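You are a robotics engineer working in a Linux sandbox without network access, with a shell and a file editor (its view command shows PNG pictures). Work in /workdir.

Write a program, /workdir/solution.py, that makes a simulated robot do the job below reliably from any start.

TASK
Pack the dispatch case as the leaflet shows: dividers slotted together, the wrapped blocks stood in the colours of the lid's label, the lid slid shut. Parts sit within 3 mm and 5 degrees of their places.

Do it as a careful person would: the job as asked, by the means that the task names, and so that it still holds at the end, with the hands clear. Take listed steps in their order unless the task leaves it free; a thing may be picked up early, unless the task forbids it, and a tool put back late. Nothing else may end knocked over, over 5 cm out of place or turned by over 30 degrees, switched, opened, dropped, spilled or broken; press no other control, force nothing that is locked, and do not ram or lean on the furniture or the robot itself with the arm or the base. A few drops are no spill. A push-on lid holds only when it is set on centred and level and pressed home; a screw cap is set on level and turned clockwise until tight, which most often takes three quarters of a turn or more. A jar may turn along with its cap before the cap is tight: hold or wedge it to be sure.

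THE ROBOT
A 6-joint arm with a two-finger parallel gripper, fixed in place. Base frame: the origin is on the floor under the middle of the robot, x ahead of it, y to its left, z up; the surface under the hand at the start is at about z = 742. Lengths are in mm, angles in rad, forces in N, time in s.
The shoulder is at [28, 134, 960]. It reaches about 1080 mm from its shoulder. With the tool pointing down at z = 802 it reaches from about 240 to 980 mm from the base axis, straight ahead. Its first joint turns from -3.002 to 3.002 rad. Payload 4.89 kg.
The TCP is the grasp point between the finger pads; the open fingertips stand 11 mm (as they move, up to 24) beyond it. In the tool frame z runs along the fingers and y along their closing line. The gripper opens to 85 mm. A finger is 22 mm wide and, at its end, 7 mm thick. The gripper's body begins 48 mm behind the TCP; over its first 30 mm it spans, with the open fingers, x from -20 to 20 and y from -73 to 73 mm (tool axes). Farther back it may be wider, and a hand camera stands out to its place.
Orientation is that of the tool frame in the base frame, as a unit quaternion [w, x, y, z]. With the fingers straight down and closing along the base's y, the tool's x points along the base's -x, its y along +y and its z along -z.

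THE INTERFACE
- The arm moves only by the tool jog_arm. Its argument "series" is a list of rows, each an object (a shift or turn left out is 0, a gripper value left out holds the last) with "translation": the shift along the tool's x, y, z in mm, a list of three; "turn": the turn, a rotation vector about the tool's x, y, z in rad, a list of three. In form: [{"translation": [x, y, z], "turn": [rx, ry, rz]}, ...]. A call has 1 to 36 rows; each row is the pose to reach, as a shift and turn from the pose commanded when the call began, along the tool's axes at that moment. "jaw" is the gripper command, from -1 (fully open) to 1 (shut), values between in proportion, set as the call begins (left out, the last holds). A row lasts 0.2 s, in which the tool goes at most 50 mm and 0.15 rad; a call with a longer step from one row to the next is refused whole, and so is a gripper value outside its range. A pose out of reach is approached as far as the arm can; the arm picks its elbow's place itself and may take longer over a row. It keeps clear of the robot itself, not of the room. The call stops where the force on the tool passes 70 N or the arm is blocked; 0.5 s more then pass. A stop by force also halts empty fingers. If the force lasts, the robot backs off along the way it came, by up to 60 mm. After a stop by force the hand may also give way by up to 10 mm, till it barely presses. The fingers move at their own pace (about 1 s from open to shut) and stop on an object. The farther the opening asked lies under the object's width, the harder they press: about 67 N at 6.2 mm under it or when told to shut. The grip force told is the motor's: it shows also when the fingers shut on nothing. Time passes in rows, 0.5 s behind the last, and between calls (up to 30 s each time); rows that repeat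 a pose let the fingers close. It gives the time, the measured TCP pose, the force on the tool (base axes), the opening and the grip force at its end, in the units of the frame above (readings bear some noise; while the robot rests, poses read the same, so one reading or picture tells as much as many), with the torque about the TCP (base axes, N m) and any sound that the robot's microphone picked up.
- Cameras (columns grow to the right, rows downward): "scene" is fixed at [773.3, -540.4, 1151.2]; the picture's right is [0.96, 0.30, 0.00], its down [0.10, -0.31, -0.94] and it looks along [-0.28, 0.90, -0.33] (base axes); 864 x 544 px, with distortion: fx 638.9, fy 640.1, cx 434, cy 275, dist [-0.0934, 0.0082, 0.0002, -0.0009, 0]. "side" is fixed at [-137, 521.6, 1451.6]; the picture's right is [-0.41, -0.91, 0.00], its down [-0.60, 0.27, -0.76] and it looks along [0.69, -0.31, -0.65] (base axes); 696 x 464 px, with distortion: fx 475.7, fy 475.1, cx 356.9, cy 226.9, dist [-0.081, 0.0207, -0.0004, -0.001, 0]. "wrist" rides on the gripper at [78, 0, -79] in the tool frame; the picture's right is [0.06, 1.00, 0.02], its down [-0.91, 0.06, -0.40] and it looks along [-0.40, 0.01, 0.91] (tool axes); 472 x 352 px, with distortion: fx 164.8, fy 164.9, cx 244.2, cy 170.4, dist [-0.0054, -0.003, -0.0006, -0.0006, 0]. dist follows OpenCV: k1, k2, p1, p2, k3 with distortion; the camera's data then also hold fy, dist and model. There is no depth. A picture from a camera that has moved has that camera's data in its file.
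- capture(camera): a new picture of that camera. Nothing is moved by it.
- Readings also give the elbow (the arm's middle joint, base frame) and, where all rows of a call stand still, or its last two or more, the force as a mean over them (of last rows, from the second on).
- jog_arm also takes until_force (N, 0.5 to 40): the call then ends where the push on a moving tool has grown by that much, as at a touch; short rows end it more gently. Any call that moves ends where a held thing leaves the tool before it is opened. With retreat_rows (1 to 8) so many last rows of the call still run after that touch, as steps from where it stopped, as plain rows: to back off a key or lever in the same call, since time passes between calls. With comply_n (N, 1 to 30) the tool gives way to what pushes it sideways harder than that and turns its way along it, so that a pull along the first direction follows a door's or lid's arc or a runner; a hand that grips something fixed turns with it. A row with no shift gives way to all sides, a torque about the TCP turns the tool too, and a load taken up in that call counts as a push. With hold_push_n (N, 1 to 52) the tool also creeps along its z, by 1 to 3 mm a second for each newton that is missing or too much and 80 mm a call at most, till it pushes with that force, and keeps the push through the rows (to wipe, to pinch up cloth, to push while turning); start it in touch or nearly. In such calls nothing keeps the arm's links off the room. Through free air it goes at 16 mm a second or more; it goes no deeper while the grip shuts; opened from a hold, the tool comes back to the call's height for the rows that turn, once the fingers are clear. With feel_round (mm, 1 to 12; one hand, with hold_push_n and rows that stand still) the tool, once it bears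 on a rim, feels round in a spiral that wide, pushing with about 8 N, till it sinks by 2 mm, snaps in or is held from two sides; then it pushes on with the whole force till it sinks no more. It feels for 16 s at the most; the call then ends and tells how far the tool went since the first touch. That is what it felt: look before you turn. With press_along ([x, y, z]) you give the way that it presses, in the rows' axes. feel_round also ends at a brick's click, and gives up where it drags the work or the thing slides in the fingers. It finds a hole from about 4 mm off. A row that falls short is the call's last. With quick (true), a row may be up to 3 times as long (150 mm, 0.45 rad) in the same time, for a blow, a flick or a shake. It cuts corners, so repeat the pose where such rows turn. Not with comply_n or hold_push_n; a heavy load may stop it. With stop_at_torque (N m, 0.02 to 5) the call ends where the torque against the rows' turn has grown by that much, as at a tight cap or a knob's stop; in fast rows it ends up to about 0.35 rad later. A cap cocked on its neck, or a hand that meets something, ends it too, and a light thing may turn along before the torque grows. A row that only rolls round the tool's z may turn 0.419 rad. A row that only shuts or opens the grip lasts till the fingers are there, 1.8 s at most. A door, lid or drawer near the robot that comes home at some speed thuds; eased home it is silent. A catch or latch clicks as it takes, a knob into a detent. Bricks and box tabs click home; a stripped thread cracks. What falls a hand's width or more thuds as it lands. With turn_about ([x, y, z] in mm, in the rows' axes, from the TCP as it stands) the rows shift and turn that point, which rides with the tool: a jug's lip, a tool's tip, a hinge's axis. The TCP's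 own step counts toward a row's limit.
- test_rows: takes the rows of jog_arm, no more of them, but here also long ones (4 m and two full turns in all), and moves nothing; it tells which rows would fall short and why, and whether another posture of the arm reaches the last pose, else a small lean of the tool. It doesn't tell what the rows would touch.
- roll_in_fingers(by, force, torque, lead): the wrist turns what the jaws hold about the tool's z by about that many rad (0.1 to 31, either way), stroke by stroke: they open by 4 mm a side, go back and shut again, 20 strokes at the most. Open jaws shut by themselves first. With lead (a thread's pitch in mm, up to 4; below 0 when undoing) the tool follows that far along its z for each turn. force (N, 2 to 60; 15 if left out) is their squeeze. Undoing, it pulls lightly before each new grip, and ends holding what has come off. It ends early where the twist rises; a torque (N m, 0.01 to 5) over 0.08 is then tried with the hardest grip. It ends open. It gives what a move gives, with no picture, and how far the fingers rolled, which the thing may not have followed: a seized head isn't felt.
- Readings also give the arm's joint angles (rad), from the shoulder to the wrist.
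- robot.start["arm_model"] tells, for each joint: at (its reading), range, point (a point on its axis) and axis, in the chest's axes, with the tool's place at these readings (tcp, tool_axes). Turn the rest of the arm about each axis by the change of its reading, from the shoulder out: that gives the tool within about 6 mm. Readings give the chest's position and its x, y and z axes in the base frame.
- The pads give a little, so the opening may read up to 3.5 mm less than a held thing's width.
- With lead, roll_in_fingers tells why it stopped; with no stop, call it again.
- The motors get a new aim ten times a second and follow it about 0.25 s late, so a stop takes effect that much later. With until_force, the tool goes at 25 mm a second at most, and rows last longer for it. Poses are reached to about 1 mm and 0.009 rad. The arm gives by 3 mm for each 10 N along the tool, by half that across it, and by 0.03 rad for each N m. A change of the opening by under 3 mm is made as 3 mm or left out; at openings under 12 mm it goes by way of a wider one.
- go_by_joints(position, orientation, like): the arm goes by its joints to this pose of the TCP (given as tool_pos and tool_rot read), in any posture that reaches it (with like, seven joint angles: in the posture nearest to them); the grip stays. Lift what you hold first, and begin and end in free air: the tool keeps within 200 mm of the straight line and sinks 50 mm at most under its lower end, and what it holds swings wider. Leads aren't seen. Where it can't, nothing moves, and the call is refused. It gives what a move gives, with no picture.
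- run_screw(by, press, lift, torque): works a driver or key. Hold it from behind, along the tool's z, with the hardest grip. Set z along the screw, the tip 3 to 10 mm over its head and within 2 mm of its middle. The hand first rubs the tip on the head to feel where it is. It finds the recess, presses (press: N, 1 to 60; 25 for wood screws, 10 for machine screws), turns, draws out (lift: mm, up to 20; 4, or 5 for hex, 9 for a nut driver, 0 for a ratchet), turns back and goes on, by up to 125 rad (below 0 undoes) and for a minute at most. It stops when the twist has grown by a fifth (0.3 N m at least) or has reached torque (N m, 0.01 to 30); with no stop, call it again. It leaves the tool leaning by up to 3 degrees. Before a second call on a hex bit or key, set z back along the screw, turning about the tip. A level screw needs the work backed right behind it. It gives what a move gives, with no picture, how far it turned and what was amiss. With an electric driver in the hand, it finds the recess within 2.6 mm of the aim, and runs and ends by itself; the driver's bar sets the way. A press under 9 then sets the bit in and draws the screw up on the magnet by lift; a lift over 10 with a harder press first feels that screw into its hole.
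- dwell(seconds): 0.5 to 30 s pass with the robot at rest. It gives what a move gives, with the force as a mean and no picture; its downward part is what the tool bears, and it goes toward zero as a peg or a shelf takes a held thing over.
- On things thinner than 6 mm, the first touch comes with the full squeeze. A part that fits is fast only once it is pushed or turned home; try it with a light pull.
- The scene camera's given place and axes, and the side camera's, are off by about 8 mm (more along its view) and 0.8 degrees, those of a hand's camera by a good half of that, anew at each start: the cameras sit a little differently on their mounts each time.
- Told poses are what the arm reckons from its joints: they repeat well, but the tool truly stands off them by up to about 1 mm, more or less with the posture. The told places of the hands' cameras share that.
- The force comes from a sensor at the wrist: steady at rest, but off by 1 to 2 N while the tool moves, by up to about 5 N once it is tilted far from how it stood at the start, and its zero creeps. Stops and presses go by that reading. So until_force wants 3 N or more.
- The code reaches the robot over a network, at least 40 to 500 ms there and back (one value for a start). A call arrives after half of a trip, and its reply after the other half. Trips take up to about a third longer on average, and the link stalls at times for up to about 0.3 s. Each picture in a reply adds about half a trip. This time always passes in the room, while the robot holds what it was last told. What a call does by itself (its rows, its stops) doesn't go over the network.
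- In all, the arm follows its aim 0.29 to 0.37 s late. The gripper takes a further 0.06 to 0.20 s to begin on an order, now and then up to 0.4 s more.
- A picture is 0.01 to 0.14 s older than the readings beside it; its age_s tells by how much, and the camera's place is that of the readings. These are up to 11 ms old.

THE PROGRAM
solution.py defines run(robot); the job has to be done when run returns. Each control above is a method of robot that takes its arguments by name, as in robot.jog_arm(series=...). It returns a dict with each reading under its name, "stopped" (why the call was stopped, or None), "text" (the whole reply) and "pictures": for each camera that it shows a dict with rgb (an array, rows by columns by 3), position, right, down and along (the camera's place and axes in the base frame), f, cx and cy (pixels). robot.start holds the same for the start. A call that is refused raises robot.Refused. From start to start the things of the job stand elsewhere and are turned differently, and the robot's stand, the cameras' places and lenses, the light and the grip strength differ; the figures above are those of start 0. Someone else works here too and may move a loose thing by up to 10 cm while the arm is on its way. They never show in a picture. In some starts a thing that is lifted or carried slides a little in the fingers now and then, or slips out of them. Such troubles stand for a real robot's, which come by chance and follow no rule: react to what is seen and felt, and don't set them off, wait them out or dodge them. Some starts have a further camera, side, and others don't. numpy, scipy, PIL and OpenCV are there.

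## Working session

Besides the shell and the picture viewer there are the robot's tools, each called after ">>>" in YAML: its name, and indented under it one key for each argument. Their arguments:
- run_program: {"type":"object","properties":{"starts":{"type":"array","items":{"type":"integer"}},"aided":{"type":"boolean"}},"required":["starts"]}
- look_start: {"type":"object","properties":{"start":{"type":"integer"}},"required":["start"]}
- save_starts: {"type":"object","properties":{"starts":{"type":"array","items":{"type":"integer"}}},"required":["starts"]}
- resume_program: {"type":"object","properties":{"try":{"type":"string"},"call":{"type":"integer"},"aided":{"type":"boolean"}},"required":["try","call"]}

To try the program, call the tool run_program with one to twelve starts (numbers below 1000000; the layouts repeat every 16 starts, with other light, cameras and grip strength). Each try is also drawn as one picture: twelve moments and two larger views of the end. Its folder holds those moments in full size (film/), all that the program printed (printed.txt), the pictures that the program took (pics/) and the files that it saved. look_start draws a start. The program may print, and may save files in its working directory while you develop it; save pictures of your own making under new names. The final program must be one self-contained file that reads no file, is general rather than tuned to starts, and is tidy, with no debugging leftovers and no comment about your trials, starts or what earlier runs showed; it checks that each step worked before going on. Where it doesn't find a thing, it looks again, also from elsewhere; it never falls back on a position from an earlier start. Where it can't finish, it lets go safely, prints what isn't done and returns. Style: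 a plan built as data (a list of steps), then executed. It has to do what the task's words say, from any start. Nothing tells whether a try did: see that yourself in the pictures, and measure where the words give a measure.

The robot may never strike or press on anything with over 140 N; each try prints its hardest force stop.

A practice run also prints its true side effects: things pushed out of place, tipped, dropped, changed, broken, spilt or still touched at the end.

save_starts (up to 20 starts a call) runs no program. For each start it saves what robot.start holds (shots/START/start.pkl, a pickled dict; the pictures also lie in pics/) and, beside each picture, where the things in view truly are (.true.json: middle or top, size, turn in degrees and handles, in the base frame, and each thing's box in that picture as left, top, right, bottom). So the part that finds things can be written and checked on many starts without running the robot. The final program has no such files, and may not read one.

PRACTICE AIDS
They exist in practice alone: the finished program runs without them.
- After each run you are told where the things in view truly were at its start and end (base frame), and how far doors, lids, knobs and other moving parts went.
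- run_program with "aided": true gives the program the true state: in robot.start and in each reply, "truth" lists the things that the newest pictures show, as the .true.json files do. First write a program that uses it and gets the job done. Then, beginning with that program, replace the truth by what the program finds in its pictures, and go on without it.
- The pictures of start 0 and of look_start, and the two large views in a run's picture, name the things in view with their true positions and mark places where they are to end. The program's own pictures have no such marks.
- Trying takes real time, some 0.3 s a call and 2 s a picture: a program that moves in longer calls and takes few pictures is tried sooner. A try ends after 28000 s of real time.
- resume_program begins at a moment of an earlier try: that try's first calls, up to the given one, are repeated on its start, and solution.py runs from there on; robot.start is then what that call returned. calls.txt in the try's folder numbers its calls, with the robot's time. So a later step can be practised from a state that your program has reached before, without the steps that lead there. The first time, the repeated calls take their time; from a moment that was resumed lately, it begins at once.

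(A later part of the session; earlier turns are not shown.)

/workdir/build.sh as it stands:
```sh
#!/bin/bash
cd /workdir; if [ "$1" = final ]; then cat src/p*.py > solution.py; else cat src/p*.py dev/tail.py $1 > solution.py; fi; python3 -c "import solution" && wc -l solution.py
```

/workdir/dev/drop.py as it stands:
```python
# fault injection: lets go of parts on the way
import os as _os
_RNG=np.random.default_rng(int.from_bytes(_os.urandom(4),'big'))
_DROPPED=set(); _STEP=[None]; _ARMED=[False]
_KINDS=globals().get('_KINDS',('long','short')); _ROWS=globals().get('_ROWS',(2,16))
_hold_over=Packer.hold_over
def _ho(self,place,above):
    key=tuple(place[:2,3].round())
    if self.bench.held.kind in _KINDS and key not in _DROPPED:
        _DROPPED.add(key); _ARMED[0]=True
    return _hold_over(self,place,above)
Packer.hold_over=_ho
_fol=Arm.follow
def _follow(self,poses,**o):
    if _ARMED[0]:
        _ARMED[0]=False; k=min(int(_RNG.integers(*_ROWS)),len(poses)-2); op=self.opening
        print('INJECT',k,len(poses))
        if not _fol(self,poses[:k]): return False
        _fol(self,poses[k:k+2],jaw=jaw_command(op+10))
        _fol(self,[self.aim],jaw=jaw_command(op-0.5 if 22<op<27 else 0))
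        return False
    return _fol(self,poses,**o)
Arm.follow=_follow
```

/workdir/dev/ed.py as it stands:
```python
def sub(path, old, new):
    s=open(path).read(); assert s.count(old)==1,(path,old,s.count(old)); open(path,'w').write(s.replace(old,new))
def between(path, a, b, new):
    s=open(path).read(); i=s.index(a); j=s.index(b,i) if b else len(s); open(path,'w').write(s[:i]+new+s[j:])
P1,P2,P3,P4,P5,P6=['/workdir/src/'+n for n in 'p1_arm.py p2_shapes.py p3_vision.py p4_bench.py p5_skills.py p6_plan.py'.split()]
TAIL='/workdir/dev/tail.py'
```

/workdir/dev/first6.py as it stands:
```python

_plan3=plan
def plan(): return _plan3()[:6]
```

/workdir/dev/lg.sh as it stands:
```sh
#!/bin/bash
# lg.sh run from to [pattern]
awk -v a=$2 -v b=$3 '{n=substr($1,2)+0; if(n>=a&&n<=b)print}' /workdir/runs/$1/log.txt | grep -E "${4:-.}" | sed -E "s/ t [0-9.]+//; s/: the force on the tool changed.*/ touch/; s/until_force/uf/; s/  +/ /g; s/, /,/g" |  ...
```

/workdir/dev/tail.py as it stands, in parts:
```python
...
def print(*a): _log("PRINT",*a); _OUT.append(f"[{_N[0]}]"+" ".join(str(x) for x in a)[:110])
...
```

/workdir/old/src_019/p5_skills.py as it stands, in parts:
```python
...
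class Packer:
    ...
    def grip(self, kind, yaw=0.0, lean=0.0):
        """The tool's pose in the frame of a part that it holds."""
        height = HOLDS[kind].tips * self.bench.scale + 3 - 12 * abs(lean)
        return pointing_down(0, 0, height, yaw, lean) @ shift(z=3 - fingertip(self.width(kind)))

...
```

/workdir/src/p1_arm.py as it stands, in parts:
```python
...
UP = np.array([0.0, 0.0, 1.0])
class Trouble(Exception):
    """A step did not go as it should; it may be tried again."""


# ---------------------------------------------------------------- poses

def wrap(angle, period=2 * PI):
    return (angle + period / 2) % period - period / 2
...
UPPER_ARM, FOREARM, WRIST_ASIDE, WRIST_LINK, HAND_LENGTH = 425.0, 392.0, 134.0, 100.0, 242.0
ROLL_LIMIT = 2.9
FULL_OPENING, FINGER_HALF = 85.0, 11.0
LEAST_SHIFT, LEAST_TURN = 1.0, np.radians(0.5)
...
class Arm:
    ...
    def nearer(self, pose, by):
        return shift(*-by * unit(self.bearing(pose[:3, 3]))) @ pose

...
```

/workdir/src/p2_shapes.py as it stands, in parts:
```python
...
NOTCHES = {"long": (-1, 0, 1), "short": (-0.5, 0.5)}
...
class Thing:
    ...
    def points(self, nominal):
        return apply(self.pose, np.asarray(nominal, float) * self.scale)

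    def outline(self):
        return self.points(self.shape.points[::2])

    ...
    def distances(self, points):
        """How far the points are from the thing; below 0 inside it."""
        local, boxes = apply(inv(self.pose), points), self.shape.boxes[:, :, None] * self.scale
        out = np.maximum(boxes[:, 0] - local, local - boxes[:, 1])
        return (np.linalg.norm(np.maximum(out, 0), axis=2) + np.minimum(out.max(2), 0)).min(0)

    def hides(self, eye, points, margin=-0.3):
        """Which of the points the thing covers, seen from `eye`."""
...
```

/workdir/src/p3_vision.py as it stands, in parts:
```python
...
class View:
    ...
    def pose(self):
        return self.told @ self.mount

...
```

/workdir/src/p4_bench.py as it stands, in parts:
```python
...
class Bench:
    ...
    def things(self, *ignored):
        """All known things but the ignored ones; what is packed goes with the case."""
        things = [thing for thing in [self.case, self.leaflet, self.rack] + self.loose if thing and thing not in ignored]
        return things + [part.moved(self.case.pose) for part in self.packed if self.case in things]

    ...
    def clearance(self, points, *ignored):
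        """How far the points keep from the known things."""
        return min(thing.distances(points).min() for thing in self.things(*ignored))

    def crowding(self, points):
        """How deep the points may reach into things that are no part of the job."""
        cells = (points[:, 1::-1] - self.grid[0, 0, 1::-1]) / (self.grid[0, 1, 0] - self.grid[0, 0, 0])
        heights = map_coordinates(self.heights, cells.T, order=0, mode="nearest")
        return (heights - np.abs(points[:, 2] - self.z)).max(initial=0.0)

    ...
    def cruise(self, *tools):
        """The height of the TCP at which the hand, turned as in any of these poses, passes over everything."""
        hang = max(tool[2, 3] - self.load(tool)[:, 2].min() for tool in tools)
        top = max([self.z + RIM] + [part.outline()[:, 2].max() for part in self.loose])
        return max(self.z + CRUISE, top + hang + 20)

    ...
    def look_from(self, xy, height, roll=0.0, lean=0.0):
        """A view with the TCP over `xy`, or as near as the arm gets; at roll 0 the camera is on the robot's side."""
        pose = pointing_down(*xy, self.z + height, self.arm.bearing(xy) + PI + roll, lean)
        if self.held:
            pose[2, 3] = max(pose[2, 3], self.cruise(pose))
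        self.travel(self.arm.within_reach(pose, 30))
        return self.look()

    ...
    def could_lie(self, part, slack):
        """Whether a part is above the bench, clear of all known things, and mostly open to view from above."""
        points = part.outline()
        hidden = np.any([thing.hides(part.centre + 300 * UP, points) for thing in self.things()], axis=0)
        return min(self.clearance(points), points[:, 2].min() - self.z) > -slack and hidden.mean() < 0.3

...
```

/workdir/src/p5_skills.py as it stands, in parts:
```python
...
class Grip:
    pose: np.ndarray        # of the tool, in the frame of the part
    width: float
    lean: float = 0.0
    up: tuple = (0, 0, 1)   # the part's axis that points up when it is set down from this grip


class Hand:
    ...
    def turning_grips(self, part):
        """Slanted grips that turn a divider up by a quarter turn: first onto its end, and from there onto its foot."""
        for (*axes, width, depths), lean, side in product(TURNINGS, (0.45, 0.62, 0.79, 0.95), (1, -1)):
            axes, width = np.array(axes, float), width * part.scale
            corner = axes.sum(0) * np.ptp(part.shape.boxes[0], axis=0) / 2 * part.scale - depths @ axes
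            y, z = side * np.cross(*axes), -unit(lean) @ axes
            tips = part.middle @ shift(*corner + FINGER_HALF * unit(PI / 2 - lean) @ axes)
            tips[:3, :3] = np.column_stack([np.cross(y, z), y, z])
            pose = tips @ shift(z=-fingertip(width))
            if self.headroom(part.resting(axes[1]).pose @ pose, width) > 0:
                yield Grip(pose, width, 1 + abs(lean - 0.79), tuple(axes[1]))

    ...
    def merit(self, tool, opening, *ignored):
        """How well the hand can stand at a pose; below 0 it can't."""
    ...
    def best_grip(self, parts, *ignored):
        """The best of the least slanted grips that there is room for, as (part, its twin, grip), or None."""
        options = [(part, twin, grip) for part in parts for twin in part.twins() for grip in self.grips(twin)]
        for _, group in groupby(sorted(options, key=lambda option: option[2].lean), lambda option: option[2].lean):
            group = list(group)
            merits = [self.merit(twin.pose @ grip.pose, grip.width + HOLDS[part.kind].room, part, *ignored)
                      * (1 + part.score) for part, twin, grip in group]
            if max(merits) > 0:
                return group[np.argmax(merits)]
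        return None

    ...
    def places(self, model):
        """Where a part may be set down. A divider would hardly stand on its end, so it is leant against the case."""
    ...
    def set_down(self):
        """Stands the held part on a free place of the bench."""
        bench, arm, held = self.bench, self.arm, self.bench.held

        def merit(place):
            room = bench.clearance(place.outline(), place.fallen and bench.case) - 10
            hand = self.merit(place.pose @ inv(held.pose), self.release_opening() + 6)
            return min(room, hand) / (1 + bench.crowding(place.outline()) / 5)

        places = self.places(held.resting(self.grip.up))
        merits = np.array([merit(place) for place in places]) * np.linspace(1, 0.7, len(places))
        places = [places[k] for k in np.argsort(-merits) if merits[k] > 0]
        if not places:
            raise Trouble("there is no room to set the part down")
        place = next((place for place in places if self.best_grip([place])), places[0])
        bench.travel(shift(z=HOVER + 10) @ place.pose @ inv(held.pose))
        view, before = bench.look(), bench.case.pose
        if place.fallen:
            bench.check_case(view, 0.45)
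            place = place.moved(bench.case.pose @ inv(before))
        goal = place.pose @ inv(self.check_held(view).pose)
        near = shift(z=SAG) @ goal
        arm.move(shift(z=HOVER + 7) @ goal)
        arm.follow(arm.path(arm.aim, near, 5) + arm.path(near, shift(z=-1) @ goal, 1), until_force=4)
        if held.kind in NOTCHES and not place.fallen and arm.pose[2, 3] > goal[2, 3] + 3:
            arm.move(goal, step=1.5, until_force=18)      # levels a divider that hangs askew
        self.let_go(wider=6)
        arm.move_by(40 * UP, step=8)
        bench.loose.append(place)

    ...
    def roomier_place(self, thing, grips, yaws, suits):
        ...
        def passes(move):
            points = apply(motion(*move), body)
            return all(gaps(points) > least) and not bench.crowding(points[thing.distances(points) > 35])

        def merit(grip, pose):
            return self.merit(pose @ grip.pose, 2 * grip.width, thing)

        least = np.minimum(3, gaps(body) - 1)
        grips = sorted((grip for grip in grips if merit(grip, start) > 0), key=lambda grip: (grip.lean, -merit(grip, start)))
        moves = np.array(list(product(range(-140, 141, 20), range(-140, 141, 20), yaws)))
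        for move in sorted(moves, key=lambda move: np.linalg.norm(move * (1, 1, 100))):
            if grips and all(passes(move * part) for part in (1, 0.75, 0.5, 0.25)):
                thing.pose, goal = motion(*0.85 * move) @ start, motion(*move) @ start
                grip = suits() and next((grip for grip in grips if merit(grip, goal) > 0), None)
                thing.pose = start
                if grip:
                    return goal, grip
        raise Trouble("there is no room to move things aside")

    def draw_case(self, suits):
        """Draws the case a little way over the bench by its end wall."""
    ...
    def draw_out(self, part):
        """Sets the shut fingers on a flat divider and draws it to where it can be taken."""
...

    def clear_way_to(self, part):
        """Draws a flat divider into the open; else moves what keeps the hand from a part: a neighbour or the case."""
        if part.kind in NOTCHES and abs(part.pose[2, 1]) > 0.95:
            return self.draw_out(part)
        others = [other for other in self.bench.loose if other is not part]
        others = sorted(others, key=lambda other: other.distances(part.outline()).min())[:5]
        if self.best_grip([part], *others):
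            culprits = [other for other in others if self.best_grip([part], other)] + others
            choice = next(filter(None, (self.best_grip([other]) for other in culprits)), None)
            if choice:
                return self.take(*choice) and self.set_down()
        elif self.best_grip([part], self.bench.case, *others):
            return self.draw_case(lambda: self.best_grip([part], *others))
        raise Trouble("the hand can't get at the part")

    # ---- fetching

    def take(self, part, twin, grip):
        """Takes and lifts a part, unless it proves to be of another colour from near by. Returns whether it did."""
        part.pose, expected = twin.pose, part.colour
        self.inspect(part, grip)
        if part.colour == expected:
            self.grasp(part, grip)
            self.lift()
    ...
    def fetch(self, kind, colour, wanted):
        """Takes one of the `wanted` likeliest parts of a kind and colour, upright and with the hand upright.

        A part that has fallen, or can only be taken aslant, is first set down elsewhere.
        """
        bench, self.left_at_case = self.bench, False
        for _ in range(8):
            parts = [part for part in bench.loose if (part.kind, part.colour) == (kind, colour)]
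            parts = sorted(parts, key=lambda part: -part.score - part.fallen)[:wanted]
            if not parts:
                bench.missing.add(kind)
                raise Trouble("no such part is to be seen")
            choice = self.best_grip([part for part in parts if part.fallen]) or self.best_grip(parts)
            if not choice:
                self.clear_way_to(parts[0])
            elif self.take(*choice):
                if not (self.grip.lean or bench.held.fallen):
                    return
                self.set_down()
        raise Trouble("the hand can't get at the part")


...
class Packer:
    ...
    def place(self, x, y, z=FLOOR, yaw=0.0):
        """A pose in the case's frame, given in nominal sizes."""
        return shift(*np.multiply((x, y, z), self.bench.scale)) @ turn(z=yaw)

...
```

View /workdir/dev/a.png

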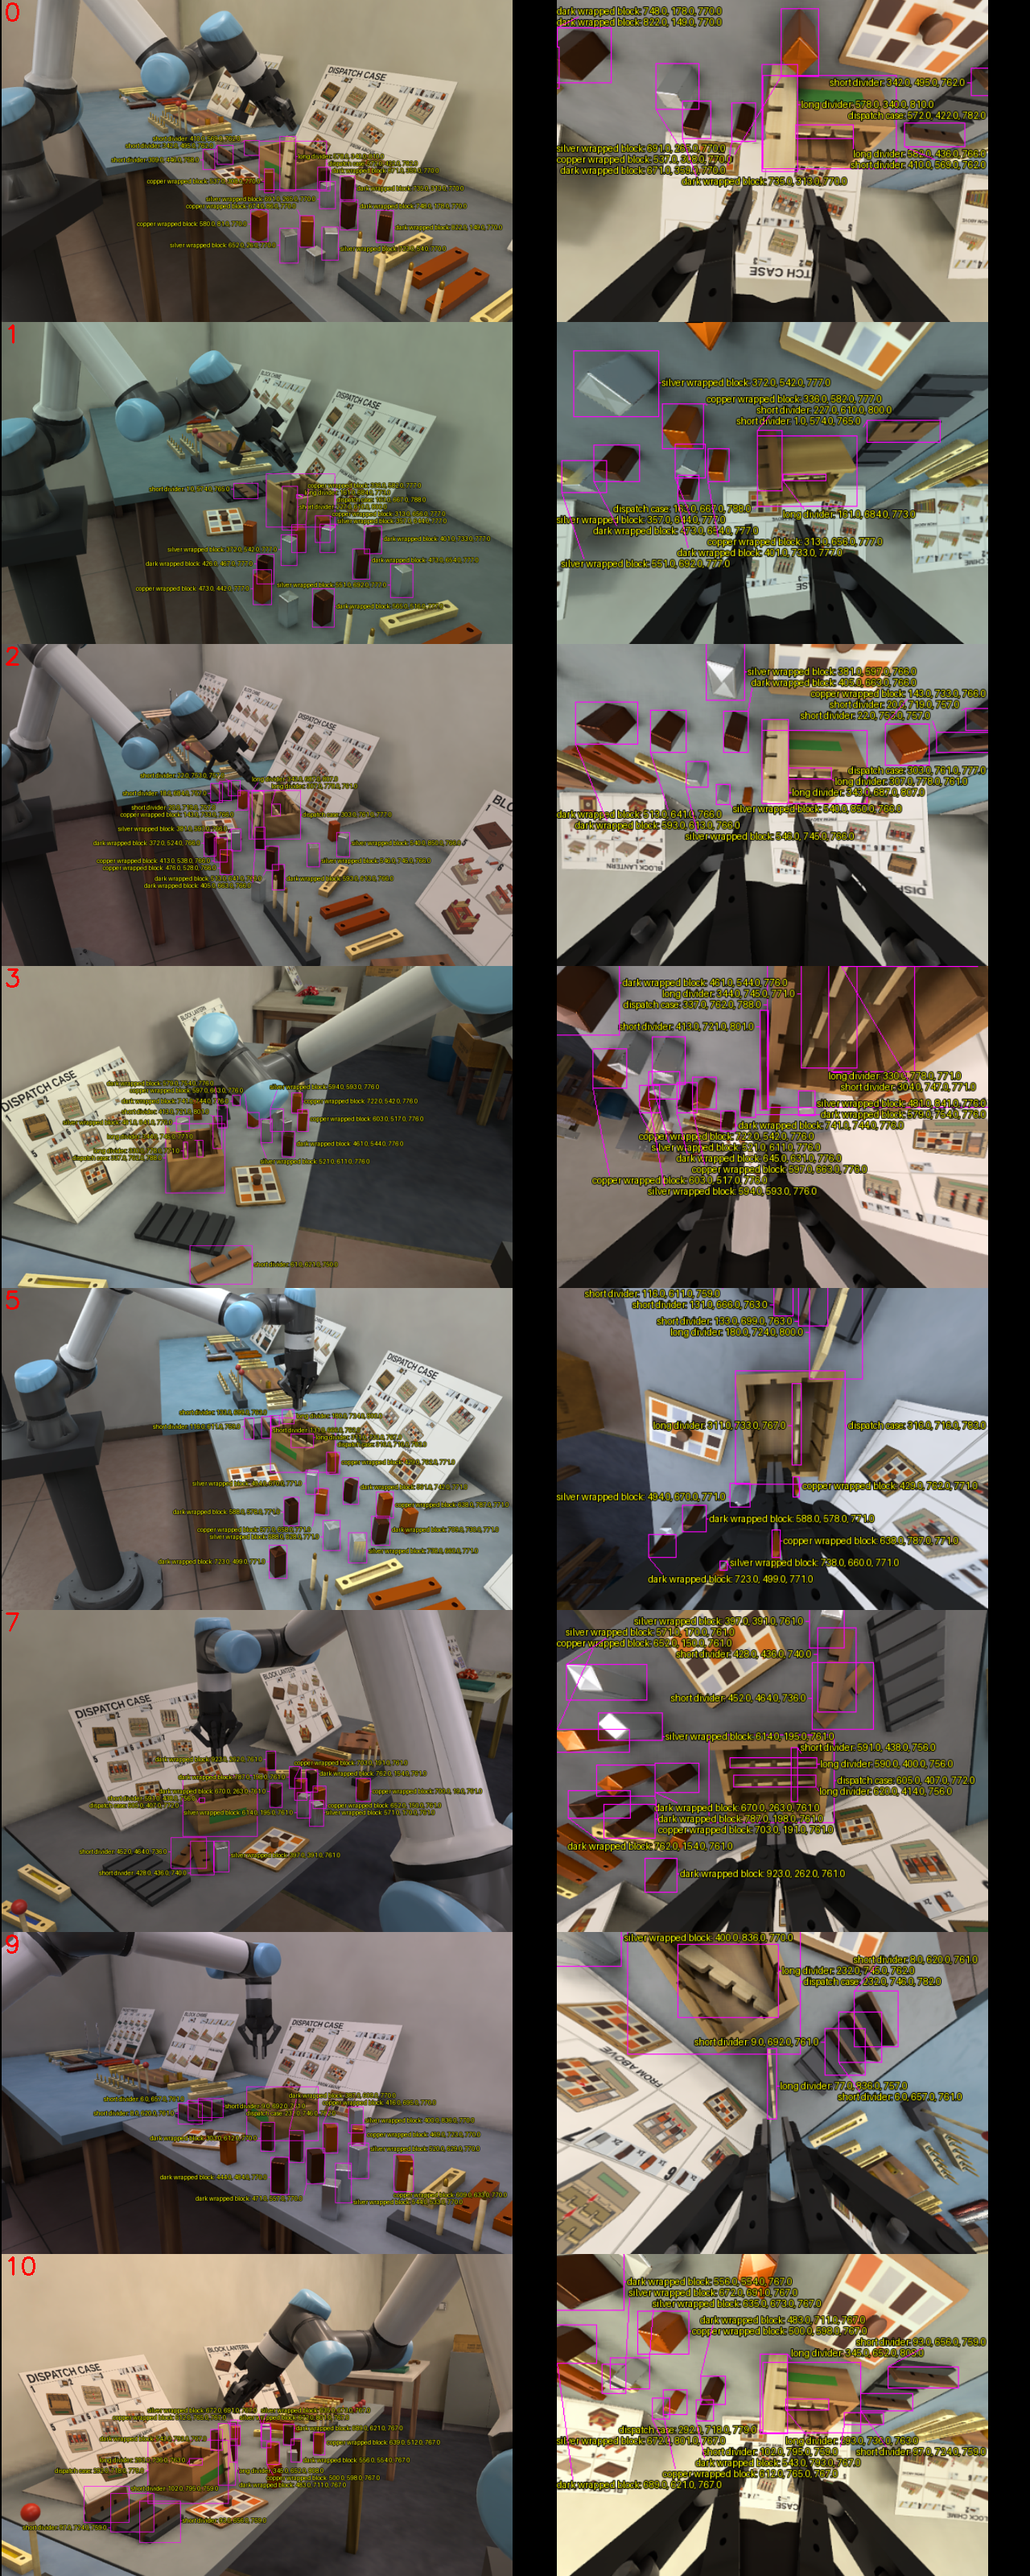

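```bash
cd /workdir && dev/lg.sh 029_start0 170 225 "grasp|set_down|seen|close_on|TRUTH" 170 | head -40; echo; dev/lg.sh 029_start5 172 272 "TRUTH long|fit locate|tone|STOCK|    long|    short|rack" 170 | head -50
```

```text
[189] seen long [ 0. -0.01 -0.15] 0.95
[191] grasp 1268 4 [334.9,576.6,803.3] F [-0.3,-5.0,-0.3] T [0.45,-0.2,0.46] op 48.3 0.1 
[192] grasp 1268 6 {'uf': 6} [334.8,576.2,779.5] F [-0.2,-4.8,-0.9] T [0.37,-0.23,0.43] op 48.3 0.1 
[193] close_on 1256 1 {'jaw': 0.32} [334.9,576.2,779.5] F [-0.32,-4.92,-0.66] T [0.42,-0.21,0.45] op 32.0 23.0 
[194] TRUTH long divider [381.0,534.0,778.0] -43.0 [775.0,781.0]
[195] TRUTH long divider [577.0,338.0,876.0] -128.0 [808.0,945.0]
[197] set_down 1338 1 [568.2,326.2,939.5] F [-0.2,-1.5,-0.3] T [0.17,-0.08,0.01] op 32.0 23.1 
[198] TRUTH long divider [577.0,338.0,811.0] -126.0 [742.0,879.0]
[198] set_down 1339 23 {'uf': 4} [568.1,325.9,876.3] F [0.5,-1.1,0.1] T [0.17,-0.06,0.03] op 32.0 23.3 
[200] set_down 1343 5 [568.0,325.9,916.0] F [0.3,-1.5,-0.2] T [0.14,-0.04,0.03] op 41.9 0.0 
[208] seen long [ 0.51 -1.53 -0.3 ] 0.8
[210] grasp 1268 4 [569.1,328.7,901.3] F [0.4,-1.3,0.3] T [0.11,0.01,0.02] op 48.0 0.0 
[211] grasp 1268 6 {'uf': 6} [569.9,328.9,877.4] F [0.2,-1.5,0.5] T [0.12,0.0,0.03] op 48.0 0.1 
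[212] close_on 1256 1 {'jaw': 0.32} [569.8,328.9,877.5] F [0.22,-1.42,0.49] T [0.09,-0.01,0.0] op 32.0 18.7 
[213] TRUTH long divider [577.0,339.0,831.0] -125.0 [762.0,899.0]
[216] TRUTH long divider [578.0,338.0,874.0] -124.0 [805.0,942.0]
[216] set_down 1338 1 [569.0,326.6,940.4] F [0.4,-1.0,-0.2] T [0.08,-0.01,0.01] op 32.0 19.1 
[217] set_down 1339 23 {'uf': 4} [569.0,326.3,877.4] F [0.3,-1.5,1.2] T [0.11,0.02,0.04] op 32.0 18.8 
[219] set_down 1343 5 [569.0,326.2,917.2] F [0.2,-0.8,-0.4] T [0.08,-0.07,-0.04] op 41.9 0.0 

[208] fit locate long cream [320.43 668.35 820.2 ] -162.1 d [ 3.19 -8.3 -1.56] [-238. -10. -6.] sc 0.28
[208] fit locate long cream [323.07 659.7 775.24] -162.1 d [0. 0. 0.] [0. 0. 0.] sc 0.0
[208] tone [-0.05 0.65]
[216] fit locate long cream [183.85 724.73 791.97] 178.7 d [ 2.44 2.61 36.4 ] [2997. -25. 186.] sc 0.44
[216] fit locate long cream [179.83 723.48 742.76] 179.1 d [-3.97 -0.98 -0.41] [0. 0. 8.] sc 0.25
[216] tone [0.23 0.49]
[225] fit locate long cream [334.08 657.89 761.79] -162.6 d [ -3.92 -10.7 -27.5 ] [-344. 3. -5.] sc 0.46
[225] fit locate long cream [335.88 655.29 740.02] -162.3 d [-1.16 1.92 -3.15] [0. 0. 4.] sc 0.32
[225] tone [-0.32 0.2 ]
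[242] fit locate long cream [189.28 725.59 787.61] 177.4 d [-1.82 -2.76 0.32] [-83. 155. -26.] sc 0.74
[242] fit locate long cream [183.47 723.51 749.73] 174.5 d [-4.01 0.43 6.56] [ 0. 0. -52.] sc 0.32
[242] tone [0.13 0.54]
[250] fit locate long cream [-49.2 802.42 782.6 ] 90.3 d [10.68 6.39 5.15] [-521. 24. 28.] sc 0.2
[250] fit locate long cream [-57.41 800.76 746.08] 87.1 d [-2.18 0. -3.84] [ 0. 13. 0.] sc 0.23
[250] tone [0.23 0.32]
[259] fit locate long cream [-127.84 818.05 746.91] 86.1 d [-1.02 -3.03 6.94] [-205. -68. 36.] sc 0.42
[259] fit locate long cream [-127.52 817.8 746.08] 87.4 d [-0.24 0. 1.22] [-0. 3. 0.] sc 0.23
[259] tone [0.1 0.31]
[268] fit locate long cream [-39.32 799.69 749.19] -126.4 d [-3.73 -1.28 36.11] [3020. -152. -5.] sc 0.42
[268] fit locate long cream [-40.22 794.75 746.08] 88.1 d [-4.93 0. 1.36] [ 0. 52. -0.] sc 0.29
[268] tone [0.34 0.47]
[268] STOCK 300.8 z 743.2 scale 0.972 mount [-1.58 3.22 7.11] [-6.5 0.89 1.28]
[268] rack [132.62 699.43 743.17] 177.3 1.0 0.54
[268] short brown [130.67 665.4 746.51] 177.2 1.0 0.72
[268] short brown [131.92 699.4 745.99] 177.1 1.0 0.69
[268] short brown [115.45 611.06 742.74] 178.1 1.0 0.67
```

```bash
cd /workdir && dev/lg.sh 029_start7 285 390 "TRUTH short|fit locate|tone|STOCK|    long|    short|rack|PRINT|grasp|draw_out" 170 | head -50; echo; dev/lg.sh 029_start9 45 146 "TRUTH long|fit locate|tone|STOCK|    long|rack|PRINT|grasp|draw_out|SLID" 170 | head -50
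```

```text
[285] TRUTH short divider [373.0,542.0,773.0] -41.0 [757.0,789.0]
[285] PRINT INJECT 11 18
[286] TRUTH short divider [518.0,458.0,881.0] 0.0 [865.0,898.0]
[287] TRUTH short divider [428.0,436.0,740.0] -164.0 [733.0,746.0]
[288] PRINT slot in short divider 2: the arm was stopped on its way
[324] fit locate short brown [594.15 385.57 778.28] -71.2 d [-0.26 -0.35 0.09] [82. 13. 76.] sc 0.39
[324] fit locate short brown [592.61 384.86 735.24] 114.7 d [0. 0. 0.] [ 0. -0. 0.] sc 0.0
[324] tone [-0.32 0.62]
[333] fit locate short brown [614.12 425.36 781.55] -70.8 d [ 0.9 0.15 -0.92] [ 10. 2. -13.] sc 0.4
[333] fit locate short brown [614.15 425.37 735.24] -65.9 d [0. 0. 0.] [ 0. -0. 0.] sc 0.0
[333] tone [-0.35 0.63]
[342] fit locate short brown [596.03 381.5 770.37] 100.8 d [ 4.69 0.02 32.03] [3088. -46. -7.] sc 0.34
[342] fit locate short brown [598.5 383.52 735.24] -50.7 d [0. 0. 0.] [ 0. 0. -0.] sc 0.0
[342] tone [-0.38 0.64]
[351] fit locate short brown [551.28 372.39 792.41] 115.0 d [ 0.58 0.34 -2.15] [-37. -54. -9.] sc 0.42
[351] fit locate short brown [551.34 384.58 764.53] 112.3 d [-5.4 -4.25 0. ] [ 0. -0. 47.] sc 0.38
[351] tone [-0.16 0.56]
[360] fit locate short brown [659.78 405.16 809.47] 112.3 d [ 4.62 -4.22 23.21] [3123. -44. -53.] sc 0.45
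[360] fit locate short brown [667.17 405.8 764.53] 114.2 d [ 3.15 -0.61 0. ] [ -0. 0. -33.] sc 0.31
[360] tone [0.33 0.7 ]
[368] fit locate short brown [580.11 482.29 771.42] -156.5 d [ 9.43 0.7 24.55] [2774. -107. -523.] sc 0.52
[368] fit locate short brown [574.75 477.85 764.53] -156.5 d [0. 0. 0.] [0. 0. 0.] sc 0.0
[368] tone [-0.14 0.65]
[385] fit locate short brown [432.39 420.62 736.42] 172.8 d [ 0.08 -0.43 0.32] [-43. -4. 1.] sc 0.7
[385] fit locate short brown [432.31 420.47 735.24] -163.8 d [0.12 0. 0.07] [ 0. -7. -0.] sc 0.64
[385] tone [0.1 0.63]
[385] STOCK 176.1 z 732.3 scale 0.976 mount [ 6.49 5.51 10.42] [ 1.2 10.64 -8.37]
[385] rack [372.84 542.59 732.31] 138.7 1.0 0.48
[385] short brown [457.28 480.24 735.24] -19.9 0.0 0.75
[385] short brown [432.39 420.62 736.42] 172.8 0.15 0.7
[387] PRINT slot in short divider 2: there is no room to move things aside

[45] TRUTH long divider [12.0,728.0,782.0] -5.0 [765.0,799.0]
[45] PRINT INJECT 10 14
[46] TRUTH long divider [189.0,760.0,887.0] -18.0 [870.0,904.0]
[47] TRUTH long divider [226.0,751.0,773.0] 9.0 [748.0,799.0]
[48] TRUTH long divider [227.0,751.0,762.0] 11.0 [748.0,775.0]
[48] PRINT slot in long divider 1: the arm was stopped on its way
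[84] fit locate long cream [229.3 738.73 749.96] 11.3 d [-0.01 0.09 0.25] [6. 3. 1.] sc 0.81
[84] fit locate long cream [230.16 734.35 743.03] 11.1 d [0. 0. 0.] [ 0. 0. -0.] sc 0.0
[84] tone [0.11 0.41]
[84] STOCK 143.8 z 739.9 scale 1.03 mount [-1.43 -2.66 -1.81] [-5.35 0.99 8.52]
[84] rack [ 9.31 692.09 739.94] 175.1 1.0 0.62
[84] long cream [ 15.65 763.99 743.66] 175.1 1.0 0.79
[84] long cream [229.3 738.73 749.96] 11.3 0.68 0.81
[91] grasp 1268 4 [15.5,763.9,812.3] F [-0.2,0.4,0.2] T [-0.04,-0.02,0.02] op 22.1 0.0 
[92] grasp 1268 6 {'uf': 6} [15.7,763.3,788.5] F [0.4,0.0,0.3] T [0.0,0.07,0.01] op 22.1 0.1 
[94] TRUTH long divider [15.0,763.0,782.0] -5.0 [765.0,799.0]
[95] TRUTH long divider [233.0,768.0,865.0] -21.0 [848.0,882.0]
[97] TRUTH long divider [233.0,768.0,855.0] -21.0 [838.0,872.0]
[99] TRUTH long divider [233.0,768.0,838.0] -21.0 [821.0,855.0]
[100] TRUTH long divider [233.0,768.0,825.0] -21.0 [809.0,842.0]
[101] TRUTH long divider [233.0,768.0,792.0] -21.0 [775.0,809.0]
[102] PRINT wiggle 0 2 0 4.4
[103] PRINT wiggle 0 2 1 3.1
[104] PRINT wiggle 0 2 -1 3.8
[105] PRINT wiggle 2 3 0 4.0
[106] PRINT wiggle -2 3 0 4.8
[107] PRINT wiggle 3 3 1 4.3
[108] TRUTH long divider [224.0,750.0,761.0] 10.0 [748.0,774.0]
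[108] PRINT wiggle -3 3 -1 4.5
[110] PRINT slot in long divider 1: the divider doesn't go in
[111] TRUTH long divider [232.0,768.0,888.0] -22.0 [870.0,905.0]
[112] TRUTH long divider [-194.0,729.0,903.0] -161.0 [885.0,920.0]
[114] TRUTH long divider [14.0,710.0,903.0] -176.0 [885.0,920.0]
[116] TRUTH long divider [221.0,692.0,903.0] 167.0 [886.0,920.0]
[118] TRUTH long divider [415.0,675.0,903.0] 152.0 [886.0,920.0]
[120] TRUTH long divider [609.0,658.0,903.0] 140.0 [886.0,920.0]
[122] TRUTH long divider [729.0,620.0,901.0] 43.0 [873.0,929.0]
[122] SLID long [-0. 0.1 2.5] 9
[124] TRUTH long divider [509.0,680.0,901.0] 57.0 [873.0,929.0]
[126] TRUTH long divider [249.0,704.0,901.0] 75.0 [873.0,929.0]
[128] TRUTH long divider [-38.0,729.0,901.0] 97.0 [873.0,928.0]
[129] STOCK 24.9 z 739.9 scale 1.03 mount [-1.43 -2.66 -1.81] [-5.35 0.99 8.52]
[129] rack [ 9.31 692.09 739.94] 175.1 1.0 0.62
[129] long cream [229.3 738.73 749.96] 11.3 0.68 0.81
[130] TRUTH long divider [67.0,840.0,819.0] 135.0 [802.0,836.0]
[130] SLID long [0. 0.4 1.8] 0
[132] TRUTH long divider [67.0,840.0,816.0] 135.0 [799.0,833.0]
[133] TRUTH long divider [67.0,840.0,757.0] 135.0 [740.0,774.0]
[142] grasp 1268 4 [67.2,840.4,808.6] F [-0.4,0.0,0.7] T [0.0,-0.05,0.0] op 22.1 0.0 
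[143] grasp 1268 6 {'uf': 6} [67.4,840.3,784.7] F [-0.5,-0.2,0.3] T [0.03,-0.07,0.0] op 22.1 0.2 
```

```bash
cd /workdir/dev && python3 - <<'E'
from ed import *
sub(P5,'''    lean: float = 0.0
    up: tuple''','''    rank: float = 0.0       # 0 for the upright grip; higher the more slanted it is and the more grips must follow
    up: tuple''')
sub(P5,"yield Grip(pose, width, 1 + abs(lean - 0.79), tuple(axes[1]))","yield Grip(pose, width, 2 - axes[1, 2] + abs(lean - 0.79), tuple(axes[1]))")
sub(P5,'''"""The best of the least slanted grips that there is room for, as (part, its twin, grip), or None."""''','''"""The best grip of the lowest rank that there is room for, as (part, its twin, grip), or None."""''')
sub(P5,"groupby(sorted(options, key=lambda option: option[2].lean), lambda option: option[2].lean)","groupby(sorted(options, key=lambda option: option[2].rank), lambda option: option[2].rank)")
sub(P5,"key=lambda grip: (grip.lean, -merit(grip, start)))","key=lambda grip: (grip.rank, -merit(grip, start)))")
sub(P5,"if not (self.grip.lean or bench.held.fallen):","if not (self.grip.rank or bench.held.fallen):")
sub(P5,'''            return min(room, hand) / (1 + bench.crowding(place.outline()) / 5)

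''','''            return min(room, hand) / (1 + bench.crowding(place.outline()) / 5)

        def leads_on(place):
            choice = self.best_grip([place])
            return choice and choice[2].rank <= 1.5 * place.fallen

''')
sub(P5,"place = next((place for place in places if self.best_grip([place])), places[0])","place = next(filter(leads_on, places), places[0])")
between(P5,"    def clear_way_to(","    # ---- fetching",'''    def clear_way_to(self, *parts):
        """Draws a flat divider into the open; else moves what keeps the hand from a part: a neighbour or the case."""
        for part in parts:
            if part.kind in NOTCHES and abs(part.pose[2, 1]) > 0.95:
                with suppress(NoRoom):
                    return self.draw_out(part)
        for part in parts:
            others = [other for other in self.bench.loose if other is not part]
            others = sorted(others, key=lambda other: other.distances(part.outline()).min())[:5]
            if self.best_grip([part], *others):
                culprits = [other for other in others if self.best_grip([part], other)] + others
                choice = next(filter(None, (self.best_grip([other]) for other in culprits)), None)
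                if choice:
                    return self.take(*choice) and self.set_down()
            elif self.best_grip([part], self.bench.case, *others):
                with suppress(NoRoom):
                    return self.draw_case(lambda: self.best_grip([part], *others))
        raise Trouble("the hand can't get at the part")

''')
sub(P5,'raise Trouble("there is no room to move things aside")','raise NoRoom("there is no room to move things aside")')
sub(P5,"self.clear_way_to(parts[0])","self.clear_way_to(*parts)")
sub(P1,'''it may be tried again."""
''','''it may be tried again."""


class NoRoom(Trouble):
    """There is no place to draw a thing to."""
''')
sub(P4,'''        points = part.outline()
        hidden = np.any([thing.hides(part.centre + 300 * UP, points) for thing in self.things()], axis=0)
        return min(self.clearance(points), points[:, 2].min() - self.z) > -slack and hidden.mean() < 0.3''',
'''        points = part.outline()
        hidden = np.any([thing.hides(part.centre + 300 * UP, points) for thing in self.things()], axis=0)
        return min(self.clearance(points, self.rack), points[:, 2].min() - self.z) > -slack and hidden.mean() < 0.3''')
sub(P4,"clear of all known things, and mostly open to view from above","clear of all but the slotted rack, and mostly open to view from above")
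E
cd .. && grep -n "\.lean" src/*.py; ./build.sh && dev/lg.sh 029_start1 45 312 "PRINT|fit locate|seen|draw_out|set_down 13(39|40)|close_on" 150 | head -60
```

```text
1920 solution.py
[45] PRINT INJECT 13 15
[48] PRINT slot in long divider 1: the arm was stopped on its way
[85] fit locate long cream [148.06 511.74 753.99] 138.1 d [ -1.72 -14.12 30.8 ] [-2967. -168. -20.] sc 0.28
[85] fit locate long cream [145.9 515.43 752. ] -175.0 d [ 2.53 0. -0.35] [ -0. -195. 0.] sc 0.27
[94] fit locate long cream [151.46 500.07 807.24] -3.9 d [ 3.01 0.69 36.93] [3009. 90. -99.] sc 0.43
[94] fit locate long cream [151.96 495. 752. ] -9.3 d [ 1.33 0. -4.84] [ 0. -3. 0.] sc 0.24
[103] fit locate long cream [114.75 541.76 824.84] 164.0 d [-7.64 8.14 -0.38] [-200. 35. 44.] sc 0.29
[103] fit locate long cream [117.23 534.79 752. ] -10.0 d [3.5 0. 6.89] [ 0. -23. -0.] sc 0.19
[112] fit locate long cream [165.29 650.31 756.23] 7.3 d [ 3.6 -4.41 -2.97] [-154. -100. -17.] sc 0.82
[112] fit locate long cream [164.92 650.44 756.06] 7.2 d [-0.4 0.09 6.94] [ 0. 0. -0.] sc 0.95
[121] fit locate long cream [176.26 609.03 787.47] -170.7 d [-0.36 -0.18 -4.43] [ -37. -195. 54.] sc 0.45
[121] fit locate long cream [185.04 610.85 749.82] -166.6 d [-7.6 -2.66 0.7 ] [ 0. 0. 71.] sc 0.44
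[130] fit locate long cream [135.8 519.93 763.32] -9.6 d [-0.7 5.18 47.98] [3090. -14. 56.] sc 0.42
[130] fit locate long cream [142.54 519.76 740.25] -9.5 d [ 2.11 -2.74 -8.88] [0. 0. 2.] sc 0.46
[146] fit locate long cream [-183.47 662.96 783.29] -88.7 d [-2.93 3.37 26.25] [-2870. -33. 22.] sc 0.39
[146] fit locate long cream [-173.66 658.17 746.41] -87.3 d [ 5.66 -0.29 -2.71] [ 0. 0. 24.] sc 0.48
[155] fit locate long cream [-181.3 639.36 805.51] -85.8 d [ 0.94 5.72 31.61] [3027. -7. -2.] sc 0.41
[155] fit locate long cream [-182.3 643.2 752. ] 86.5 d [3.88 0. 2.38] [ 0. -98. -0.] sc 0.2
[164] fit locate long cream [-51.7 606.15 826.25] 3.6 d [-2.63 -7.04 -0.31] [-170. 33. -4.] sc 0.3
[164] fit locate long cream [-56.59 613.77 780.81] 3.6 d [3.5 3.61 0. ] [-0. -0. 1.] sc 0.14
[173] fit locate long cream [ 49.73 745.43 837.52] -0.1 d [ 4.52 -3.49 -5.54] [103. -30. 38.] sc 0.5
[173] fit locate long cream [ 63.48 741.05 749.52] -2.9 d [8.32 0.48 0.39] [ 0. 0. -49.] sc 0.13
[174] PRINT slot in long divider 1: the arm was stopped on its way
[210] fit locate long cream [-126.67 432.72 750.21] 125.2 d [ 1. -5.06 0.41] [-150. 14. 86.] sc 0.35
[210] fit locate long cream [-126.6 433.69 752. ] 93.7 d [0.97 0. 0.39] [ 0. -5. -0.] sc 0.35
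[228] fit locate long cream [257.99 760.4 816.1 ] 0.1 d [-3.68 -1.05 29.58] [-3125. 31. -94.] sc 0.33
[228] fit locate long cream [257.11 763.41 817.01] 6.1 d [0. 2.77 0.91] [105. 0. 0.] sc 0.18
[237] fit locate long cream [146.92 488.65 784.76] -41.1 d [-0.05 2.25 -3.71] [336. 75. 217.] sc 0.26
[237] fit locate long cream [150.4 496.38 780.81] -41.9 d [-6.02 0.14 0. ] [ 0. -0. 14.] sc 0.06
[246] fit locate long cream [221.31 753.98 836.19] 179.7 d [-6.97 -0.83 35.77] [3123. -20. -201.] sc 0.38
[246] fit locate long cream [220.55 752.48 817.01] -178.1 d [ 0. 1.51 -0.76] [37. 0. 0.] sc 0.19
[255] fit locate long cream [174.58 607.2 800.72] 9.2 d [-0.91 0.52 10.63] [3070. 30. -171.] sc 0.46
[255] fit locate long cream [174.24 610.3 780.81] 7.5 d [5.49 0.67 0. ] [ 0. -0. 30.] sc 0.32
[264] fit locate long cream [165.41 650.76 755.48] 7.3 d [ 1.4 -2.9 -2.12] [-100. -46. -9.] sc 0.82
[264] fit locate long cream [165.09 650.57 755.34] 7.3 d [-0.41 -0.08 6.22] [ 0. 0. -0.] sc 0.96
[273] fit locate long cream [121.35 524.21 769.51] -9.8 d [-13.46 -4.8 -9.17] [-57. 211. 13.] sc 0.41
[273] fit locate long cream [134.12 521.33 739.98] -9.5 d [ 3.89 -3.79 -9.14] [0. 0. 5.] sc 0.42
[289] fit locate long cream [-182.74 662.95 806.01] -85.4 d [ 6.66 3.76 32.52] [3102. -27. -25.] sc 0.44
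[289] fit locate long cream [-186.52 666.4 752. ] 82.7 d [ 3.54 0. -0.26] [ 0. -153. -0.] sc 0.23
[298] fit locate long cream [-20.28 621.1 781.33] -176.2 d [-0.92 -0.13 -6.38] [-140. -141. 32.] sc 0.41
[298] fit locate long cream [-17.66 617.24 740.86] -176.4 d [ 2.39 -0.01 -8.26] [ 0. 0. -3.] sc 0.71
[307] fit locate long cream [-22.53 620.72 766.3 ] 3.1 d [-0.9 -1.36 -3.77] [-31. -1. -20.] sc 0.26
[307] fit locate long cream [-17.65 620.34 752.41] 3.6 d [0.2 0.57 3.28] [0. 0. 9.] sc 0.91
[312] PRINT long proud -0.0
```

```bash
cd /workdir && dev/lg.sh 029_start1 171 176 "" 260; grep -h "stopped\|blocked\|reach" runs/029*/log.txt | grep -v "PRINT\|until_force\|until" | cut -c1-260 | head; grep -h "draw_out" runs/029*/log.txt | cut -c1-220 | head -20
```

```text
[172] travel 859 16 [54.4,744.3,923.7] F [-0.45,-0.87,-0.07] T [0.1,-0.04,0.02] op 12.8 0.2 
[173] fit locate long cream [ 49.73 745.43 837.52] -0.1 d [ 4.52 -3.49 -5.54] [103. -30. 38.] sc 0.5
[173] fit locate long cream [ 63.48 741.05 749.52] -2.9 d [8.32 0.48 0.39] [ 0. 0. -49.] sc 0.13
[173] tone [0.22 0.1 ]
[174] travel 859 34 [-79.4,357.5,923.1] F [-0.7,-0.4,-0.2] T [0.06,-0.09,0.0] op 12.8 0.1 ["out of reach,approached as far as the arm can: row 28 (row 28: the arm would meet the robot's body; short by 8.0 mm and 0.07 rad)"]
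[174] PRINT slot in long divider 1: the arm was stopped on its way
[175] rise 844 1 [-79.4,357.7,924.1] F [-0.4,-0.5,-0.5] T [0.07,-0.06,0.02] op 12.8 0.1 
[176] travel 859 29 [-254.1,574.3,939.4] F [-0.72,-0.51,-0.36] T [0.07,-0.11,0.02] op 12.8 0.0 
[174] travel 859 34  t 570.2 [-79.4, 357.5, 923.1] F [-0.7, -0.4, -0.2] T [0.06, -0.09, 0.0] op 12.8 0.1  ["out of reach, approached as far as the arm can: row 28 (row 28: the arm would meet the robot's body; short by 8.0 mm and 0.07 rad)"]
[449] travel 859 35  t 1567.8 [15.6, 352.8, 922.3] F [-0.5, -0.7, -0.8] T [0.1, -0.06, 0.02] op 12.8 0.1  ["out of reach, approached as far as the arm can: row 6 (row 6: the arm would meet the robot's body; short by 5.0 mm and 0.14 rad)"]
[292] travel 859 10  t 986.1 [343.4, 638.9, 976.0] F [1.1, 0.3, -1.2] T [0.02, 0.12, 0.09] op 29.6 0.1 stopped in row 6: the held thing left the tool; the commanded pose is now the measured one 
[618] rise 844 2  t 1917.5 [342.6, 634.8, 952.8] F [0.9, -0.6, -2.4] T [0.22, 0.13, 0.09] op 29.6 0.0 stopped in row 1: the held thing left the tool; the commanded pose is now the measured one 
[145] lift 1282 3  t 432.1 [67.3, 840.3, 805.0] F [0.5, -0.6, 0.0] T [0.09, 0.08, -0.02] op 0.0 41.4 stopped in row 3: the held thing left the tool; the commanded pose is now the measured one 
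[211] travel 859 12  t 633.9 [77.9, 839.1, 894.9] F [0.3, 1.1, 0.4] T [-0.16, 0.04, 0.01] op 0.0 41.9 stopped in row 10: the held thing left the tool; the commanded pose is now the measured one ['heard: thud']
[364] travel 859 26  t 1072.0 [76.7, 837.3, 849.4] F [0.5, 0.4, -0.1] T [-0.05, 0.07, 0.03] op 0.0 41.7 stopped in row 26: the held thing left the tool; the commanded pose is now the measured one ['heard: thud']
[143] draw_out 1401 20 {'until_force': 4} t 391.3 [398.1, 551.4, 784.7] F [0.2, -0.7, 0.0] T [0.11, 0.02, -0.01] op 0.0 54.0 stopped in row 20: the force on the tool changed by as much as was asked; the commanded pose no
[144] draw_out 1402 16 {'hold_push_n': 6, 'press_along': [2.1235854877040585e-17, -4.916214963651435e-17, 0.9999999999999992]} t 395.2 [379.6, 532.1, 784.3] F [2.3, 0.5, 4.2] T [0.06, 0.08, -0.01] op 0.0 57.0  
[145] draw_out 1403 5  t 397.0 [378.5, 530.5, 812.1] F [-0.03, -0.43, -0.62] T [0.07, 0.02, -0.02] op 0.0 53.3  
[202] draw_out 1401 20 {'until_force': 4} t 704.7 [104.7, 772.2, 781.5] F [0.6, 0.1, 1.4] T [-0.03, 0.09, -0.01] op 0.0 67.7 stopped in row 20: the force on the tool changed by as much as was asked; the commanded pose no
[203] draw_out 1402 11 {'hold_push_n': 6, 'press_along': [-8.126520761905913e-18, -1.0285035343163793e-16, 1.0000000000000002]} t 707.9 [84.7, 772.6, 781.4] F [3.3, 0.7, 6.3] T [-0.18, 0.1, -0.02] op 0.0 67.5  
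[204] draw_out 1403 5  t 709.9 [84.4, 772.1, 808.9] F [0.69, 0.27, 0.41] T [-0.1, 0.09, 0.0] op 0.0 62.5  
[332] draw_out 1401 20 {'until_force': 4} t 1143.9 [312.6, 562.1, 768.4] F [1.0, -0.7, 0.8] T [0.07, 0.14, 0.01] op 0.0 62.3 stopped in row 20: the force on the tool changed by as much as was asked; the commanded pose no
[333] draw_out 1402 11 {'hold_push_n': 6, 'press_along': [1.1055592553687714e-32, -1.2246467991473522e-16, 0.9999999999999993]} t 1147.1 [312.4, 543.2, 768.2] F [0.1, 2.0, 4.9] T [-0.06, 0.09, -0.01] op 0.0 67.2  
[334] draw_out 1403 5  t 1149.0 [312.5, 542.0, 795.8] F [0.44, -0.2, 0.25] T [-0.04, 0.01, 0.0] op 0.0 62.5  
```

```bash
cd /workdir/dev && python3 - <<'E'
from ed import *
sub(P4,"hidden.mean() < 0.3","hidden.mean() < 0.5")
sub(P4,'''        if self.held:
            pose[2, 3] = max(pose[2, 3], self.cruise(pose))
''','''        pose = self.arm.nearer(pose, min(0.0, np.linalg.norm(xy - self.arm.shoulder[:2]) - LEAST_REACH))
        if self.held:
            pose[2, 3] = max(pose[2, 3], self.cruise(pose))
''')
sub(P1,"ROLL_LIMIT = 2.9\n","ROLL_LIMIT, LEAST_REACH = 2.9, 300.0\n")
E
cd .. && grep -h "STOCK" -A4 runs/02[4-9]*/log.txt | grep "   lid" | python3 -c "
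import sys,re,numpy as np
d=[np.hypot(*(np.array(re.search(r'lid +\[(.*?)\]',l).group(1).split(),float)[:2]-(28,134))) for l in sys.stdin]; print(min(d),max(d))"; ./build.sh "dev/first6.py dev/drop.py"
```

```text
353.96437843376276 698.1767541962422
1947 solution.py
```

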